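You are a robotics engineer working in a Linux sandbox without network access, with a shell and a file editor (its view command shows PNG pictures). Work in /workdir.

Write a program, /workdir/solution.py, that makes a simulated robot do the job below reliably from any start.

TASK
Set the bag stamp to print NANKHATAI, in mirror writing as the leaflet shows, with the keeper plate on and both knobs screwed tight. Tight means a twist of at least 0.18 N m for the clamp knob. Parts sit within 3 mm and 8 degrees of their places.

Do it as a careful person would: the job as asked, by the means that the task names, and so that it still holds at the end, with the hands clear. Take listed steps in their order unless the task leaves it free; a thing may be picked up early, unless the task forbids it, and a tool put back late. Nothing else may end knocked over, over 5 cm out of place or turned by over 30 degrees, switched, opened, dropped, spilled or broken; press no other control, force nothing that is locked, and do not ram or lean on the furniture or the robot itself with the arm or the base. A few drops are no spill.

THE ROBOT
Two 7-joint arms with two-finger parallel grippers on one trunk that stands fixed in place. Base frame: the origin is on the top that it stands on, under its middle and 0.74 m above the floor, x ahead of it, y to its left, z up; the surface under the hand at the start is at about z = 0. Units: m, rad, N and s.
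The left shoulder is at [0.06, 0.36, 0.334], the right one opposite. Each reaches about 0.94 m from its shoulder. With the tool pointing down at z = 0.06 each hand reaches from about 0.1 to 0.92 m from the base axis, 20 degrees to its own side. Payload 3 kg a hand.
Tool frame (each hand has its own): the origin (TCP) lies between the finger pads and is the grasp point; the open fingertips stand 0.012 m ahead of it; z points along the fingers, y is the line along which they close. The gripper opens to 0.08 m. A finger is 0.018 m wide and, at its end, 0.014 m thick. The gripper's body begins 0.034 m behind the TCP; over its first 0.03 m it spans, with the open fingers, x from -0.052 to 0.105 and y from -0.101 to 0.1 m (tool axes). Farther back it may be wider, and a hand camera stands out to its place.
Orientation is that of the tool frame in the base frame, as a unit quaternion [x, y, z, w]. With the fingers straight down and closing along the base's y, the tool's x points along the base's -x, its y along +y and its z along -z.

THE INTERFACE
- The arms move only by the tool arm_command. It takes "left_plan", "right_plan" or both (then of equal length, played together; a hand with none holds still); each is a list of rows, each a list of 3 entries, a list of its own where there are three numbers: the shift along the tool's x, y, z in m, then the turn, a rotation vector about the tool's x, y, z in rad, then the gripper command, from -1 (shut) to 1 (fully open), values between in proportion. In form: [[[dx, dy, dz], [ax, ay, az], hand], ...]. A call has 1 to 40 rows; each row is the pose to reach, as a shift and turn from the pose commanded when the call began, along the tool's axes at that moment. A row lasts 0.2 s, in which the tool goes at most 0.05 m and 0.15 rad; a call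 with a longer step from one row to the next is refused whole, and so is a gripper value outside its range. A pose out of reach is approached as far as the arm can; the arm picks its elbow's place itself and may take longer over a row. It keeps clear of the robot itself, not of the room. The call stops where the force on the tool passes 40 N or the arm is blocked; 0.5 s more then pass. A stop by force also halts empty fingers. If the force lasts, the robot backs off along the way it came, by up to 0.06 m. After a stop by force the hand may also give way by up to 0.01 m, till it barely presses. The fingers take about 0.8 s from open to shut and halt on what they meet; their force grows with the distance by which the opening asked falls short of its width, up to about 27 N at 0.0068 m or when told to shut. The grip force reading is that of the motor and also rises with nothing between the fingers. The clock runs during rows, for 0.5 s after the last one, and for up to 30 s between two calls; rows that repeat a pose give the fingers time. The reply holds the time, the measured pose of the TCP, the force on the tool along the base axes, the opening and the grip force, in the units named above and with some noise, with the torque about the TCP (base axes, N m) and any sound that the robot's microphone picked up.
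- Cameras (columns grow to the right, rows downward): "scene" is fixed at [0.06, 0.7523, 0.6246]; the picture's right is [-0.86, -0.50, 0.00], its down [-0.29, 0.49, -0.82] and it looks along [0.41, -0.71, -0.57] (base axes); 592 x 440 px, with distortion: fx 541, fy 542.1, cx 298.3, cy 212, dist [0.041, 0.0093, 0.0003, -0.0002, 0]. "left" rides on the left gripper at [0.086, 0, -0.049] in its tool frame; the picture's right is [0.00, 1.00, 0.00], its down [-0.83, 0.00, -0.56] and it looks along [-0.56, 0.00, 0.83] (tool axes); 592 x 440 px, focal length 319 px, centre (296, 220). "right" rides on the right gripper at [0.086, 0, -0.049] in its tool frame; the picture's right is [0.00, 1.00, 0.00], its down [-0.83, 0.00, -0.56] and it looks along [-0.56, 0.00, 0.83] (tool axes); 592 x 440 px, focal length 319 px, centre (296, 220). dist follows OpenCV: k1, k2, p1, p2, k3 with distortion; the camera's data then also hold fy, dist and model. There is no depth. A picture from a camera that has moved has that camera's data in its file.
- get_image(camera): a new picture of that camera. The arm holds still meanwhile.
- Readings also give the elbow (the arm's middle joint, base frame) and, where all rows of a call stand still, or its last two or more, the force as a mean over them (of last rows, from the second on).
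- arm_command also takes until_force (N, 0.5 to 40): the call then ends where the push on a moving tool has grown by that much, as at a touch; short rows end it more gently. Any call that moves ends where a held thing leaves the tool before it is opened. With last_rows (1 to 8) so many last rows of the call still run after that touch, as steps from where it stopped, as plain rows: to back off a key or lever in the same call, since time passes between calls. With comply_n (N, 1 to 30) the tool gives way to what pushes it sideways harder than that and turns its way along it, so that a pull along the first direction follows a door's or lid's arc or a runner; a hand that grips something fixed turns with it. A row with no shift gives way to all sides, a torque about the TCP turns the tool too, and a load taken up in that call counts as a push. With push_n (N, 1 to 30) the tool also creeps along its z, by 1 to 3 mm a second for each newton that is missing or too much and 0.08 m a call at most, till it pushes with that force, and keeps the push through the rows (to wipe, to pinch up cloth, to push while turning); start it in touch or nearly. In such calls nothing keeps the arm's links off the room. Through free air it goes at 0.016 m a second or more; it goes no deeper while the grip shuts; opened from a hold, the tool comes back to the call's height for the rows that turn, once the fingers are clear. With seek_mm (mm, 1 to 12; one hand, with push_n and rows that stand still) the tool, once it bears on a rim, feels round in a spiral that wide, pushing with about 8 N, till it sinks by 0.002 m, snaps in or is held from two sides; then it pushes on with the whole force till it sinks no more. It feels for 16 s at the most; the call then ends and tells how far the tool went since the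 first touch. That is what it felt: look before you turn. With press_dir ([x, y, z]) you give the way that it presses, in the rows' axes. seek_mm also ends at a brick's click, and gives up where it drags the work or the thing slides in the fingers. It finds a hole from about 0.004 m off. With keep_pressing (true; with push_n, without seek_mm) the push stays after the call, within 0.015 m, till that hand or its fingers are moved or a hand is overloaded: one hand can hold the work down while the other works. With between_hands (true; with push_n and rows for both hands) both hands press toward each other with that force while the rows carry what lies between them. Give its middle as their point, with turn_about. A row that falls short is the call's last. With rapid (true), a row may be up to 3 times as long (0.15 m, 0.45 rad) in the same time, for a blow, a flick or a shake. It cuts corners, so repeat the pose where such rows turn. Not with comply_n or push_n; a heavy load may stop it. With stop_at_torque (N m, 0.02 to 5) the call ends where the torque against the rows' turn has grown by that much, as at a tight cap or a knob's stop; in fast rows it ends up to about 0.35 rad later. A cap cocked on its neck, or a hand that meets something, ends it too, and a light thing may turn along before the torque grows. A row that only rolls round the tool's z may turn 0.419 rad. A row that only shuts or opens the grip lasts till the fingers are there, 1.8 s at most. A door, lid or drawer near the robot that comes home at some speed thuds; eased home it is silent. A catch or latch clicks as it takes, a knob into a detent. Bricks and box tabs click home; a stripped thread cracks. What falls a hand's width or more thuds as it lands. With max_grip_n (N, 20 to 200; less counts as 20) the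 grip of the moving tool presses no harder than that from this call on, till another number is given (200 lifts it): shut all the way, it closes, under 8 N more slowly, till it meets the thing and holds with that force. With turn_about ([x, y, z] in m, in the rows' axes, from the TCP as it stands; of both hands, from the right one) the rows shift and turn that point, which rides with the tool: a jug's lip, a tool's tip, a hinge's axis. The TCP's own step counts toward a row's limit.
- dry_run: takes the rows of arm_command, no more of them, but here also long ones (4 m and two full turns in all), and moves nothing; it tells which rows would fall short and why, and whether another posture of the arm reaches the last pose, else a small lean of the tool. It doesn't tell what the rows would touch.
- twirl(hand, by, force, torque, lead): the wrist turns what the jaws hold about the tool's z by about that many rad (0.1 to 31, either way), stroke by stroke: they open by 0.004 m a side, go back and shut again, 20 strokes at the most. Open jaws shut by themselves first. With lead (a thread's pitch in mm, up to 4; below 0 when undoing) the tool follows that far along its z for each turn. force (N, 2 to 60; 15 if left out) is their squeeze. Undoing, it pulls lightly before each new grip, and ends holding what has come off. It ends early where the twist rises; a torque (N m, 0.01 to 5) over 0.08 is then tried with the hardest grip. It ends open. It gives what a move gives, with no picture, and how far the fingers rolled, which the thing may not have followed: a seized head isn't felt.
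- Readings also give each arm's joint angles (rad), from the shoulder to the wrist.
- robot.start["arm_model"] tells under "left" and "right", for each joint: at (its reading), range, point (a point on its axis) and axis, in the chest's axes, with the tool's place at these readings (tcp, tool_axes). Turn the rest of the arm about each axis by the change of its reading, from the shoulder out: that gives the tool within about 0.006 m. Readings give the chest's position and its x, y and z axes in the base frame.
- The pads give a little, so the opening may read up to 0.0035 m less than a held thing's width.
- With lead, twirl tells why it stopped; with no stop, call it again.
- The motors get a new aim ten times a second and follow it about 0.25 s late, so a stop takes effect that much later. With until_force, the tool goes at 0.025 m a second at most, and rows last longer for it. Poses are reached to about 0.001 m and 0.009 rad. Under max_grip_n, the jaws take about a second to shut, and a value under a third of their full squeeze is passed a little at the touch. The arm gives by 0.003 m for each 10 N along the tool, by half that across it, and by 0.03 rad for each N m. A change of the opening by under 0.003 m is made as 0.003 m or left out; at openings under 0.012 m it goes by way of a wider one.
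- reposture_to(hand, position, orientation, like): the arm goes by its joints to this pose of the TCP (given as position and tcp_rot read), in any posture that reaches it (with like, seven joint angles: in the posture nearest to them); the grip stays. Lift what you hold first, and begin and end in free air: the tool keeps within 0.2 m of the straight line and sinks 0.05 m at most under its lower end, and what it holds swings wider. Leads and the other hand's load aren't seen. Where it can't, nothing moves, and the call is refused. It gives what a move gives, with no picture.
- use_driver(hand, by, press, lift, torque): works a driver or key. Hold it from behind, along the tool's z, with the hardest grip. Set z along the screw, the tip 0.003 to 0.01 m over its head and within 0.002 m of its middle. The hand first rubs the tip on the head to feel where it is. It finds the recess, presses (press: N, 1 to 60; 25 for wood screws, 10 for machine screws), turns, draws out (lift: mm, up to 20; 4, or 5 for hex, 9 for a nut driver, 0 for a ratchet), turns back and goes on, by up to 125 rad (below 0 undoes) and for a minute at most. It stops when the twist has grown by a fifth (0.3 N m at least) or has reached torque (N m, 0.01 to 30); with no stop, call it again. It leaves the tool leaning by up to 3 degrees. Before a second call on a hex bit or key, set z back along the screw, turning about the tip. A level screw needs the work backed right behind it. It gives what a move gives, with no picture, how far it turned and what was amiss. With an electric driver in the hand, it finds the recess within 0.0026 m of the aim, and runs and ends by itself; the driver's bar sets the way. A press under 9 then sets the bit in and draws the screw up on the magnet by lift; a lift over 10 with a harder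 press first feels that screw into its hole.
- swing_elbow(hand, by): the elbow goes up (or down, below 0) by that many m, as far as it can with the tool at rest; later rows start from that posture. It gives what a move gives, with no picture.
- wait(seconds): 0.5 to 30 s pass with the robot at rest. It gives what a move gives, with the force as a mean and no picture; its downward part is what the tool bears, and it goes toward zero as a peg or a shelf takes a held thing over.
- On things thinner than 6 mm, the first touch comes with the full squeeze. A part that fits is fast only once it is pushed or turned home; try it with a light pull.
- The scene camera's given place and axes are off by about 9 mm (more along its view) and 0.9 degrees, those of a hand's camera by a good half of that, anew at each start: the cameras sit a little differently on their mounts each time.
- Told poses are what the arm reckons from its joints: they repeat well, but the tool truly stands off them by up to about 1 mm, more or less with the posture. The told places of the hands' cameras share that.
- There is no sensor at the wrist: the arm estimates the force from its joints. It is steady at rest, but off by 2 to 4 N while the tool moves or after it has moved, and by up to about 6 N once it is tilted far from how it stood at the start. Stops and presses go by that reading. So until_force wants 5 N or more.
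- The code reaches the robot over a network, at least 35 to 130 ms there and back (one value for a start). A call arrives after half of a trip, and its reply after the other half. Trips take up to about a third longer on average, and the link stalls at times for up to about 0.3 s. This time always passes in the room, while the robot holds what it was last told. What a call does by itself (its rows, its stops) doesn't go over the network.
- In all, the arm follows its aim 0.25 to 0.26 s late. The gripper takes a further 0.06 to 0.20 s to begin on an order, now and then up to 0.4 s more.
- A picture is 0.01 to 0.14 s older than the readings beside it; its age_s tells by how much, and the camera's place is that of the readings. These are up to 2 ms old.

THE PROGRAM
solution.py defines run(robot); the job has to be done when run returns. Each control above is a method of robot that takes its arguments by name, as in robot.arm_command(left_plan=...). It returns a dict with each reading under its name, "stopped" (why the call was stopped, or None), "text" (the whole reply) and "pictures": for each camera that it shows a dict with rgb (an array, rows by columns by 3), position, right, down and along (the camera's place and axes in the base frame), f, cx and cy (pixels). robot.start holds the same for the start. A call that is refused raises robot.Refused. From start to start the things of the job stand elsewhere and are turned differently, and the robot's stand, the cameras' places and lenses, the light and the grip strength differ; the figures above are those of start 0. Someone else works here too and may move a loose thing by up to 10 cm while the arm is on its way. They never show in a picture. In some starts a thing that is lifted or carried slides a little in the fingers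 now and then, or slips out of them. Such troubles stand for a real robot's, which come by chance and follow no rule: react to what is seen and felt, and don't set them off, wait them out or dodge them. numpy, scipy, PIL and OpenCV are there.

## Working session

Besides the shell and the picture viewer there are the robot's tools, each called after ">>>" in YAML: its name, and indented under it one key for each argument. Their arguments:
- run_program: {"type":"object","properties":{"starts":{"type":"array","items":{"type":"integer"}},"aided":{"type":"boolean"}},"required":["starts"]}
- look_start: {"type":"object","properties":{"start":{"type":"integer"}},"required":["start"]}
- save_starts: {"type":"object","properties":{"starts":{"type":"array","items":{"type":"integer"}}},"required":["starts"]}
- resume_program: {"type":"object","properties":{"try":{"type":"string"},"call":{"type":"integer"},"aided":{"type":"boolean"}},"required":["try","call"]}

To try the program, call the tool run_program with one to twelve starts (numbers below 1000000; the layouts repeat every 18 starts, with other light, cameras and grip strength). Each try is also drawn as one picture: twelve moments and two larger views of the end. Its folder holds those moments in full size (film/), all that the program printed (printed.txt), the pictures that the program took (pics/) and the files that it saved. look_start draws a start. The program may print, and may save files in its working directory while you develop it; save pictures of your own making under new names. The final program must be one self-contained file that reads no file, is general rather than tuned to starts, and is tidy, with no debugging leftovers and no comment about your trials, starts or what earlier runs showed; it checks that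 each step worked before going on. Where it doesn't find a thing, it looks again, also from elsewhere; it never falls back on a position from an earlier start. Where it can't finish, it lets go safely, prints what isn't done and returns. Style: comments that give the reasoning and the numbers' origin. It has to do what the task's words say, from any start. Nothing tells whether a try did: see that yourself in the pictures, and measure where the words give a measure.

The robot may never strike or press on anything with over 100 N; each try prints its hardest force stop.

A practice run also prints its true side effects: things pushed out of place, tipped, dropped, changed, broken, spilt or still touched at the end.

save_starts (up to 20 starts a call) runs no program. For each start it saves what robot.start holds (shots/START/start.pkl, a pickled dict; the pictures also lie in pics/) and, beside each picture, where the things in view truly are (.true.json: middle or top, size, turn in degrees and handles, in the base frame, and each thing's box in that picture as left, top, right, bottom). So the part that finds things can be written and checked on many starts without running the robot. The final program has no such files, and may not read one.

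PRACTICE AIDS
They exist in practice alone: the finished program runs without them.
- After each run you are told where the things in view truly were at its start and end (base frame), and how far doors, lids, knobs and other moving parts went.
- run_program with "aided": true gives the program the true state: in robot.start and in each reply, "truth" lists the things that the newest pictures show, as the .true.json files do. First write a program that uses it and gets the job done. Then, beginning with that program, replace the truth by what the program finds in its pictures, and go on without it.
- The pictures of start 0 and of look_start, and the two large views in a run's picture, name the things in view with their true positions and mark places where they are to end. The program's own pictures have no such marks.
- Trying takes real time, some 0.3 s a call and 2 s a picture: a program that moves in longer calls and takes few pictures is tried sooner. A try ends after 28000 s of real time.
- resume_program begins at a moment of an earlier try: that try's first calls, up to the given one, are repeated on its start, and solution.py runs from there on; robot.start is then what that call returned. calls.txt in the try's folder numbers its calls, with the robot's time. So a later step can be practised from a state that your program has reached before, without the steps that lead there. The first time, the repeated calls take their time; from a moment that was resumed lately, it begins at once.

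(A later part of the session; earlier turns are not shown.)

```bash
cd /workdir && wc -l dev/p*.py && cat dev/p1_motion.py
```

```text
## Physics (run 006)
Insert with truth works (until_force 6, step 2mm); after a force stop "the commanded pose now lies on the row's line, as far along as the tool got". Grip widths read: block y 18.4-18.7, plate 41.5, knob 24.8-25.2.
Start 0 has slips (block slid 3.5mm, plate 2mm). Knob: touches thread with its bottom at z=28, seated z=22; pitch 1mm, ~38 rad; twirl(by=20,torque=.25,lead=1) does ~17 rad in 60 s; stopped='the twist at the wrist rose to the torque asked for'; ends open (39mm). Holder heavy: did not turn at .25 Nm, drifted 3mm. Holder sides reflect wood.
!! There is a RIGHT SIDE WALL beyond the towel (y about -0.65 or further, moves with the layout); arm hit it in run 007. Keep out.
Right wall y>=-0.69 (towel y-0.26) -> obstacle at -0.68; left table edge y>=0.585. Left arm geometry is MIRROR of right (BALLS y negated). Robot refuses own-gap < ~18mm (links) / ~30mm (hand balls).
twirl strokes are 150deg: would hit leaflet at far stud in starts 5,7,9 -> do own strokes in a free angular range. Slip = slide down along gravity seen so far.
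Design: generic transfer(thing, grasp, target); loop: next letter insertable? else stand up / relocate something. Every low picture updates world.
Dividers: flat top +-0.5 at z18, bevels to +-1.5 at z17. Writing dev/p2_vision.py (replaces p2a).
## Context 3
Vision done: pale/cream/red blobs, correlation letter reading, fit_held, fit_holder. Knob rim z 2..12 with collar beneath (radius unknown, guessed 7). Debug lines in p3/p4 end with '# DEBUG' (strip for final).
   494 dev/p1_motion.py
   556 dev/p2_old.py
   631 dev/p2_vision.py
   196 dev/p2a.py
   213 dev/p3_old.py
   277 dev/p3_scene.py
   231 dev/p4_plan.py
  2598 total
import itertools
from dataclasses import dataclass, field, replace

import cv2
import numpy as np
from scipy import ndimage
from scipy.spatial.transform import Rotation

MM = 1e-3
DEG = np.pi / 180


class Trouble(Exception):
    """A step did not work out; the caller looks again and retries, or gives up."""


# ----------------------------------------------------------------------------------------------
# Poses and boxes
# ----------------------------------------------------------------------------------------------

def rot(axis, angle):
    """Rotation matrices about the x (0), y (1) or z (2) axis, for one angle or an array."""
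    angle = np.asarray(angle, float)
    i, j = (axis + 1) % 3, (axis + 2) % 3
    R = np.zeros(angle.shape + (3, 3))
    R[..., axis, axis] = 1
    R[..., i, i] = R[..., j, j] = np.cos(angle)
    R[..., j, i] = np.sin(angle)
    R[..., i, j] = -R[..., j, i]
    return R


def pose(p=(0, 0, 0), R=np.eye(3)):
    """4 x 4 poses from positions and rotation matrices."""
    p, R = np.asarray(p, float), np.asarray(R, float)
    T = np.zeros(np.broadcast_shapes(p.shape[:-1], R.shape[:-2]) + (4, 4))
    T[..., :3, :3], T[..., :3, 3], T[..., 3, 3] = R, p, 1
    return T


def shift(x=0.0, y=0.0, z=0.0):
    return pose((x, y, z))


def spin(axis, angle):
    return pose(R=rot(axis, angle))


def flat(x, y, z, yaw):
    return pose((x, y, z), rot(2, yaw))


def twist(v):
    """The pose for six numbers: a shift and a rotation vector."""
    return pose(v[:3], cv2.Rodrigues(np.asarray(v[3:6], float))[0])


def rotvec(R):
    return Rotation.from_matrix(R[..., :3, :3]).as_rotvec()


def inv(T):
    return np.linalg.inv(T)


def carry(T, points):
    """Points given in the frame T, in the frame that T is given in."""
    return np.asarray(points, float) @ T[:3, :3].T + T[:3, 3]


def norm(v):
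    return np.linalg.norm(v, axis=-1)


def apart(A, B):
    """Distance and angle between two poses."""
    return norm(A[:3, 3] - B[:3, 3]), norm(rotvec(inv(A) @ B))


def between(A, B, part):
    """The pose that part of the way from A to B."""
    return shift(*(B - A)[:3, 3] * part) @ A @ twist(np.r_[0, 0, 0, rotvec(inv(A) @ B) * part])


def yaw_of(T):
    return np.arctan2(T[1, 0], T[0, 0])


def wrap(angle):
    return (angle + np.pi) % (2 * np.pi) - np.pi


DOWN = spin(1, np.pi)  # the tool with its fingers straight down, its camera nearest the robot


@dataclass
class Boxes:
    """A set of oriented boxes: the poses of their middles and their half sizes."""
    T: np.ndarray
    half: np.ndarray

    @staticmethod
    def mm(*spans):
        """Boxes from (x0, x1, y0, y1, z0, z1) in millimetres."""
        s = np.array(spans, float).reshape(-1, 3, 2) * MM
        return Boxes(pose(s.mean(2)), np.abs(s[..., 1] - s[..., 0]) / 2)

    def at(self, T):
        """The boxes carried to one pose, or copies of them at each of several."""
        moved = np.reshape(T, (-1, 1, 4, 4)) @ self.T
        return Boxes(moved.reshape(-1, 4, 4), np.tile(self.half, (len(moved), 1)))

    def __add__(self, other):
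        return Boxes(np.concatenate([self.T, other.T]), np.concatenate([self.half, other.half]))

    def __getitem__(self, which):
        return Boxes(self.T[which], self.half[which])

    def grown(self, by):
        return Boxes(self.T, self.half + by)

    def near(self, point, within):
        return self[norm(np.maximum(np.abs(self.local(point)) - self.half, 0)) < within]

    @property
    def corners(self):
        """The eight corners of each box: (boxes, 8, 3)."""
        own = self.half[:, None] * np.array(list(itertools.product((-1, 1), repeat=3)))
        return own @ self.T[:, :3, :3].swapaxes(1, 2) + self.T[:, None, :3, 3]

    def local(self, points):
        """Points in the axes of every box: (points, boxes, 3)."""
        R, c = self.T[:, :3, :3], self.T[:, :3, 3]
        return np.tensordot(points, R, ([-1], [1])) - np.einsum("bi,bij->bj", c, R)

    def distance(self, points):
        """From each point to the nearest box; below zero inside one."""
        d = np.abs(self.local(points)) - self.half
        return (norm(np.maximum(d, 0)) + np.minimum(d.max(-1), 0)).min(-1, initial=1.0)

    def gaps(self, other, enough=0.03):
        """From each box to the nearest of the others, by separating axes, up to `enough`."""
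        out = np.full(len(self.T), enough)
        beyond = np.maximum(np.abs(other.local(self.T[:, :3, 3])) - other.half, 0)
        i, j = np.nonzero(norm(beyond) < norm(self.half)[:, None] + enough)
        A, B = self.T[i, :3, :3].swapaxes(1, 2), other.T[j, :3, :3].swapaxes(1, 2)
        crossed = np.cross(A[:, :, None], B[:, None]).reshape(-1, 9, 3)
        axes = np.concatenate([A, B, crossed / np.maximum(norm(crossed), 1e-6)[..., None]], 1)
        reach = (np.abs(axes @ A.swapaxes(1, 2)) @ self.half[i, :, None]
                 + np.abs(axes @ B.swapaxes(1, 2)) @ other.half[j, :, None])
        gap = (np.abs(axes @ (self.T[i, :3, 3:] - other.T[j, :3, 3:])) - reach)[..., 0]
        np.minimum.at(out, i, np.where(norm(axes) > 0.5, gap, -1).max(1, initial=-1))
        return out

    def hide(self, eye, points):
        """Which points have a box between them and the eye."""
        a, b = self.local(eye[None]), self.local(points)
        d = np.where(np.abs(b - a) < 1e-9, 1e-9, b - a)
        t0, t1 = (-self.half - a) / d, (self.half - a) / d
        enter, leave = np.minimum(t0, t1).max(-1), np.maximum(t0, t1).min(-1)
        return ((enter < leave) & (leave > 0) & (enter < 1)).any(1)


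NOTHING = Boxes(np.zeros((0, 4, 4)), np.zeros((0, 3)))
TABLE = Boxes.mm((-500, 1500, -1500, 1500, -200, 0))


# ----------------------------------------------------------------------------------------------
# The arms
# ----------------------------------------------------------------------------------------------

# The hand in tool axes: the spans that the robot's description gives, split into palm, rear box,
# camera stalk and camera as one hand's camera shows the other hand.
PALM = (Boxes.mm((-22, 22, -102, 102, -64, -34), (-32, 32, -104, 104, -150, -64),
                 (-52, -20, -19, 19, -85, -46), (30, 95, -7, 7, -100, -66))
        + Boxes.mm((-15, 15, -15, 15, -15, 15)).at(shift(0.1, 0, -0.067) @ spin(1, -34 * DEG)))

# Links, from arm_model: shoulder to elbow, elbow to wrist and wrist to TCP, each in its own axes.
UPPER_ARM, FOREARM, WRIST = np.array([[0.0825, 0, 0.316], [-0.0825, 0, 0.384], [-0.088, 0, 0.207]])

# Balls that cover the right arm's links: the joint whose frame carries each, its middle and its
# radius in mm. The left arm is the mirror image.
BALLS = np.array([
    (0, -10, 0, -290, 85), (0, 0, 0, -200, 65), (0, 0, 0, -120, 68), (1, 0, -65, 0, 68),
    (1, 0, 65, 0, 68), (2, 0, 0, 100, 72), (2, 0, 0, 190, 66), (3, 45, 30, 270, 66),
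    (4, 0, 52, 0, 62), (4, 0, -52, 0, 62), (4, -82, 0, 90, 66), (4, -82, 0, 170, 62),
    (5, 0, 60, -150, 48), (5, 0, 85, -80, 42), (5, 0, 75, 0, 58), (5, 0, 0, 0, 58),
    (7, 0, 0, -225, 58), (7, 0, 0, -175, 52), (7, 0, 0, -130, 50)], float)
FIRST_FREE_BALL = 6   # the ones before it belong to the column, which stands on the table
HAND_BALLS = np.array([(0, y, z, 38) for y in (-75, -25, 25, 75) for z in (-60, -110)]
                      + [(100, 0, -67, 26), (-35, 0, -65, 26), (0, 0, -10, 35)], float) * MM


def fingers(opening):
    """The two fingers: a tip 18 mm wide and 15 mm thick, and a stem that bends outward."""
    h = opening / 2 / MM
    return Boxes.mm(*[(-x, x, s * (h + y0), s * (h + y1), z0, z1) for s in (-1, 1)
                      for x, y0, y1, z0, z1 in ((9, 0, 15, -10, 12), (10, 5, 21, -17, -10),
                                                (11, 10, 27, -34, -17))])


def hand_gap(poses, opening, obstacles, enough=0.03):
    """The least room round the hand at each pose."""
    hand = PALM + fingers(opening)
    return hand.at(np.array(poses)).gaps(obstacles, enough).reshape(-1, len(hand.T)).min(1)


class Chain:
    """One arm's kinematics. Its joints turn about z, y, z, y, z, y, z; the left one's z are reversed."""

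    def __init__(self, model, chest):
        self.shoulder = np.add(chest, model["point"][0])
        side = np.sign(model["axis"][0][2])
        self.sign = np.array([side, 1, side, 1, side, 1, side])
        self.low, self.high = np.array(model["range"]).T

    def frames(self, q):
        """The frames of the column and of the seven links, the last at the TCP: (8, ..., 4, 4)."""
        u = np.asarray(q) * self.sign
        out = [pose(self.shoulder, rot(2, np.zeros(u.shape[:-1])))]
        for k in range(7):
            link = {3: UPPER_ARM, 4: FOREARM, 6: WRIST}.get(k, (0, 0, 0))
            out.append(out[-1] @ pose(link, rot(2 - k % 2, u[..., k])))
        return np.array(out)

    def tool(self, q):
        return self.frames(q)[7]

    def balls(self, q):
        """Middles and radii of the balls round the links, then of those round the hand."""
        F = self.frames(np.reshape(q, (-1, 7)))
        joint = np.r_[BALLS[:, 0].astype(int), [7] * len(HAND_BALLS)]
        ball = np.vstack([BALLS[:, 1:] * MM, HAND_BALLS]) * [1, self.sign[0], 1, 1]
        middles = np.einsum("bnij,bj->nbi", F[joint, :, :3, :3], ball[:, :3])
        return middles + F[joint, :, :3, 3].swapaxes(0, 1), ball[:, 3]

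    def solve(self, T, count=150):
        """All postures that reach T: the last joint is stepped through, the rest follow from it."""
        u7 = np.linspace(self.low[6], self.high[6], count) * self.sign[6]
        R6 = T[:3, :3] @ rot(2, -u7)
        wrist = T[:3, 3] - R6 @ WRIST - self.shoulder
        bend = np.arctan2(UPPER_ARM[0], UPPER_ARM[2]) - np.arctan2(FOREARM[0], FOREARM[2])
        a, b = norm(UPPER_ARM), norm(FOREARM)
        out = []
        with np.errstate(invalid="ignore", divide="ignore"):
            u4 = bend + np.arccos((norm(wrist) ** 2 - a * a - b * b) / (2 * a * b))
            seen4 = rot(1, -u4) @ UPPER_ARM + FOREARM       # the wrist in the forearm's axes
            seen6 = np.einsum("nji,nj->ni", R6, wrist)      # and in those of the sixth link
            first = np.arcsin(-seen6[:, 1] / seen4[:, 0])
            for u5 in (first, wrap(np.pi - first)):
                u6 = (np.arctan2(seen4[:, 0] * np.cos(u5), seen4[:, 2])
                      - np.arctan2(seen6[:, 0], seen6[:, 2]))
                R3 = R6 @ rot(1, -u6) @ rot(2, -u5) @ rot(1, -u4)
                for s in (1, -1):
                    out.append(np.stack([np.arctan2(s * R3[:, 1, 2], s * R3[:, 0, 2]),
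                                         s * np.arccos(R3[:, 2, 2]),
                                         np.arctan2(s * R3[:, 2, 1], -s * R3[:, 2, 0]),
                                         u4, u5, wrap(u6), u7], 1))
            q = np.vstack(out) * self.sign
            return q[self.slack(q) > 0.04]

    def follow(self, q, A, B):
        """Takes postures from pose A to B by the least joint motion; tells which ones get there."""
        distance, angle = apart(A, B)
        count = int(max(distance / 0.04, angle / 0.3)) + 1
        for k in np.r_[np.arange(1, count + 1) / count, 1, 1]:
            F, T = self.frames(q), between(A, B, k)
            axes = np.stack([F[j + 1, :, :3, 2 - j % 2] * self.sign[j] for j in range(7)], 2)
            arms = (F[7, :, :3, 3] - F[1:, :, :3, 3]).transpose(1, 2, 0)
            J = np.concatenate([np.cross(axes, arms, axis=1), axes], 1)
            error = np.c_[T[:3, 3] - F[7, :, :3, 3], rotvec(T @ inv(F[7]))]
            Jt = J.swapaxes(1, 2)
            q = q + (Jt @ np.linalg.solve(J @ Jt + 1e-4 * np.eye(6), error[..., None]))[..., 0]
        return q, (norm(error) < 0.003) & (self.slack(q) > 0.02)

    def slack(self, q):
        """How far the tightest joint is from its end, in rad."""
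        return np.minimum(q - self.low, self.high - q).min(-1)


class Arm:
    """Plans and makes one arm's moves. `scene` gives what stands in the way."""

    def __init__(self, robot, name, scene):
        self.robot, self.name, self.scene = robot, name, scene
        self.chain = Chain(robot.start["arm_model"][name], robot.start["chest position"])
        self.other = None
        self.opening = 0.08     # as commanded
        self.load = NOTHING     # what the hand holds, in tool axes
        self.read(robot.start)
        self.aim = self.T       # as commanded: rows count from here

    def read(self, reply):
        get = lambda key: np.array(reply[f"{self.name}_{key}"], float)
        self.T = pose(get("position"), Rotation.from_quat(get("tcp_rot")).as_matrix())
        self.q, self.force = get("joint angles"), get("wrist_force")
        self.width = float(get("grip_width"))
        return reply

    # Planning

    def link_gap(self, q, obstacles):
        """The least room between the links and the obstacles, the other arm and the own column.

        The robot keeps a margin to itself and refuses postures within it: up to 25 mm between the
        arms, 18 mm between wrist and column and 30 mm between hand and column.
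        """
        middles, radii = self.chain.balls(q)
        free = slice(FIRST_FREE_BALL, len(BALLS))
        room = (obstacles.distance(middles[:, free]) - radii[free]).min(1)
        theirs, _ = self.other.chain.balls(self.other.q)
        across = norm(middles[:, FIRST_FREE_BALL:, None] - theirs[0]) - radii
        room = np.minimum(room, (across - radii[FIRST_FREE_BALL:, None]).min((1, 2)) - 0.025)
        wrist, column = slice(12, None), slice(0, FIRST_FREE_BALL + 1)
        own = norm(middles[:, wrist, None] - middles[:, None, column]) - radii[column]
        margins = np.where(np.arange(len(radii)) < len(BALLS), 0.018, 0.03)
        return np.minimum(room, (own - (radii + margins)[wrist, None]).min((1, 2)))

    def postures(self, poses, obstacles):
        """Postures for the first pose from which the others follow without a jump, with costs.

        The cost grows near a joint's end, near the stretched arm, near things and with the elbow
        low; the sum is taken at the worst of the poses.
        """
        start = q = self.chain.solve(poses[0])
        cost = np.zeros(len(q))
        for k, T in enumerate(poses):
            if k and len(q):
                q, followed = self.chain.follow(q, poses[k - 1], T)
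                start, q, cost = start[followed], q[followed], cost[followed]
            if not len(q):
                break
            room = self.link_gap(q, obstacles)
            here = (8 * np.maximum(0.35 - self.chain.slack(q), 0) + 3 * np.maximum(1.0 - q[:, 3], 0)
                    + 60 * np.maximum(0.035 - room, 0) + 0.25 * np.abs(q[:, [2, 4]]).sum(1)
                    + 4 * np.maximum(0.5 - self.chain.frames(q)[4, :, 2, 3], 0))
            keep = room > 0.003
            start, q, cost = start[keep], q[keep], np.maximum(cost, here)[keep]
        return start, cost

    def effort(self, poses, obstacles):
        """The cost of the best posture for these poses; infinite if there is none."""
        return self.ranked(poses, obstacles)[1].min(initial=np.inf)

    def ranked(self, poses, obstacles):
        """The same postures, best first, counting also the way to them."""
        q, cost = self.postures(poses, obstacles)
        way = np.abs(q - self.q)
        cost = cost + 0.25 * way[:, :6].sum(1) + 0.1 * way[:, 6]
        order = np.argsort(cost)
        return q[order], cost[order]

    def path_room(self, q, obstacles):
        """Room at each posture of a path, for links, hand and load."""
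        poses = self.chain.tool(q)
        room = np.minimum(self.link_gap(q, obstacles) + 0.01,
                          hand_gap(poses, max(self.opening, self.width), obstacles))
        if len(self.load.T):
            gaps = self.load.at(poses).gaps(obstacles)
            room = np.minimum(room, gaps.reshape(len(q), -1).min(1))
        return room

    def route(self, goal, obstacles):
        """Postures to pass on the way to the goal, joined by straight moves of the joints."""
        ends = np.array([self.q, goal])
        end_room, end_points = self.path_room(ends, obstacles), self.chain.tool(ends)[:, :3, 3]

        def free(a, b):
            # 20 mm of room are asked on the way, less only where an end itself has less.
            q = np.linspace(a, b, int(np.abs(b - a).max() / 0.03) + 2)
            away = norm(self.chain.tool(q)[:, None, :3, 3] - end_points)
            asked = np.minimum((end_room - 0.002 + 0.15 * away).min(1), 0.02)
            return (self.path_room(q, obstacles) >= asked).all()

        def raised(q, by):
            found = self.chain.solve(shift(z=by) @ self.chain.tool(q))
            return found[np.abs(found - q).max(1).argmin()] if len(found) else q

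        if free(self.q, goal):
            return [goal]
        for by in (0.04, 0.09, 0.16):
            a, b = raised(self.q, by), raised(goal, by)
            for path in ([a, goal], [b, goal], [a, b, goal]):
                if all(free(*leg) for leg in zip([self.q] + path, path)):
                    return path
        # Failing that, two trees of random postures grow from the ends until they meet.
        random = np.random.default_rng(0)
        trees = [[[end]] + [[end, up] for up in (raised(end, 0.05), raised(end, 0.12))
                            if free(end, up)] for end in ends]
        for attempt in range(300):
            mine, theirs = trees[attempt % 2], trees[1 - attempt % 2]
            wish = random.uniform(0, 1) * (goal - self.q) + self.q + random.normal(0, 0.6, 7)
            wish = np.clip(wish, self.chain.low + 0.1, self.chain.high - 0.1)
            branch = min(mine, key=lambda path: norm(path[-1] - wish))
            wish = branch[-1] + (wish - branch[-1]) * min(1, 1.0 / norm(wish - branch[-1]))
            if not free(branch[-1], wish):
                continue
            mine.append(branch + [wish])
            meets = min(theirs, key=lambda path: norm(path[-1] - wish))
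            if free(wish, meets[-1]):
                path = (mine[-1] + meets[::-1])[::-1 if attempt % 2 else 1]
                short = [path[0]]
                while len(path) > 1:
                    k = next((k for k in range(len(path) - 1, 1, -1) if free(path[0], path[k])), 1)
                    path = path[k:]
                    short.append(path[0])
                return short[1:]
        return None

    # Moving

    def reposture(self, q):
        """Goes straight in the joints, in legs that stay within what reposture_to allows."""
        points = self.chain.tool(np.linspace(self.q, q, 13))[:, :3, 3]
        strays = norm(points - np.linspace(points[0], points[-1], 13)).max()
        if strays > 0.12 or points[:, 2].min() < points[[0, -1], 2].min() - 0.03:
            self.reposture((self.q + q) / 2)
            return self.reposture(q)
        T = self.chain.tool(q)
        try:
            reply = self.read(self.robot.reposture_to(
                hand=self.name, position=T[:3, 3].tolist(), like=q.tolist(),
                orientation=Rotation.from_matrix(T[:3, :3]).as_quat().tolist()))
        except self.robot.Refused as refusal:
            raise Trouble(f"the {self.name} arm can't take a posture: {refusal}")
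        if not self.arrive(T) or reply["stopped"]:
            raise Trouble(f"the {self.name} arm was stopped on its way: {reply['stopped']}")

    def arrive(self, T):
        """Notes the commanded pose: T if the tool got there, else where the tool stands."""
        distance, angle = apart(self.T, T)
        there = distance < 0.003 and angle < 0.03
        self.aim = T if there else self.T
        return there

    def go(self, poses, obstacles=None):
        """Travels to the first pose, in a posture that also suits the others."""
        obstacles = self.scene.obstacles() if obstacles is None else obstacles
        found, _ = self.ranked(poses, obstacles)
        problem = Trouble(f"the {self.name} arm finds no way to {poses[0][:3, 3].round(3)}")
        for _ in range(3):
            if not len(found):
                break
            path = self.route(found[0], obstacles)
            try:
                for q in path or []:
                    self.reposture(q)
                if path and (len(poses) == 1 or self.reaches(poses[1:])):
                    return
            except Trouble as trouble:
                problem = trouble
            found = found[np.abs(found - found[0]).max(1) > 0.4]
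        raise problem

    def rows(self, poses):
        hand = float(np.clip(self.opening / 0.04 - 1, -1, 1))
        steps = inv(self.aim) @ np.array(poses)
        return [[S[:3, 3].tolist(), rotvec(S).tolist(), hand] for S in steps]

    def reaches(self, poses):
        """Whether the robot itself finds these poses in reach from where the arm stands."""
        reply = self.robot.dry_run(**{f"{self.name}_plan": self.rows(poses)})
        return "fall short" not in reply["text"]

    def move(self, *targets, step=0.025, rest=0, **options):
        """Moves the tool in straight lines. Returns why the call was stopped, or None."""
        poses = [self.aim]
        for T in targets:
            A, (distance, angle) = poses[-1], apart(poses[-1], T)
            count = max(1, int(np.ceil(max(distance / step, angle / 0.12))))
            poses += [between(A, T, k / count) for k in range(1, count + 1)]
        poses = poses[1:] + poses[-1:] * rest
        for first in range(0, len(poses), 40):
            part = poses[first:first + 40]
            reply = self.read(self.robot.arm_command(**{f"{self.name}_plan": self.rows(part)},
                                                     **options))
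            if reply["stopped"]:
                self.aim = self.T
                return reply["stopped"]
            if not self.arrive(part[-1]):
                return "fell short"
        return None

    def glide(self, *targets, **options):
        """A move through free air, which nothing should stop."""
        stopped = self.move(*targets, **options)
        if stopped:
            raise Trouble(f"the {self.name} arm stopped: {stopped}")

    def grip(self, opening, **options):
        """Sets the fingers and returns the width they come to."""
        self.opening = opening
        self.move(self.aim, **options)
        return self.width
```

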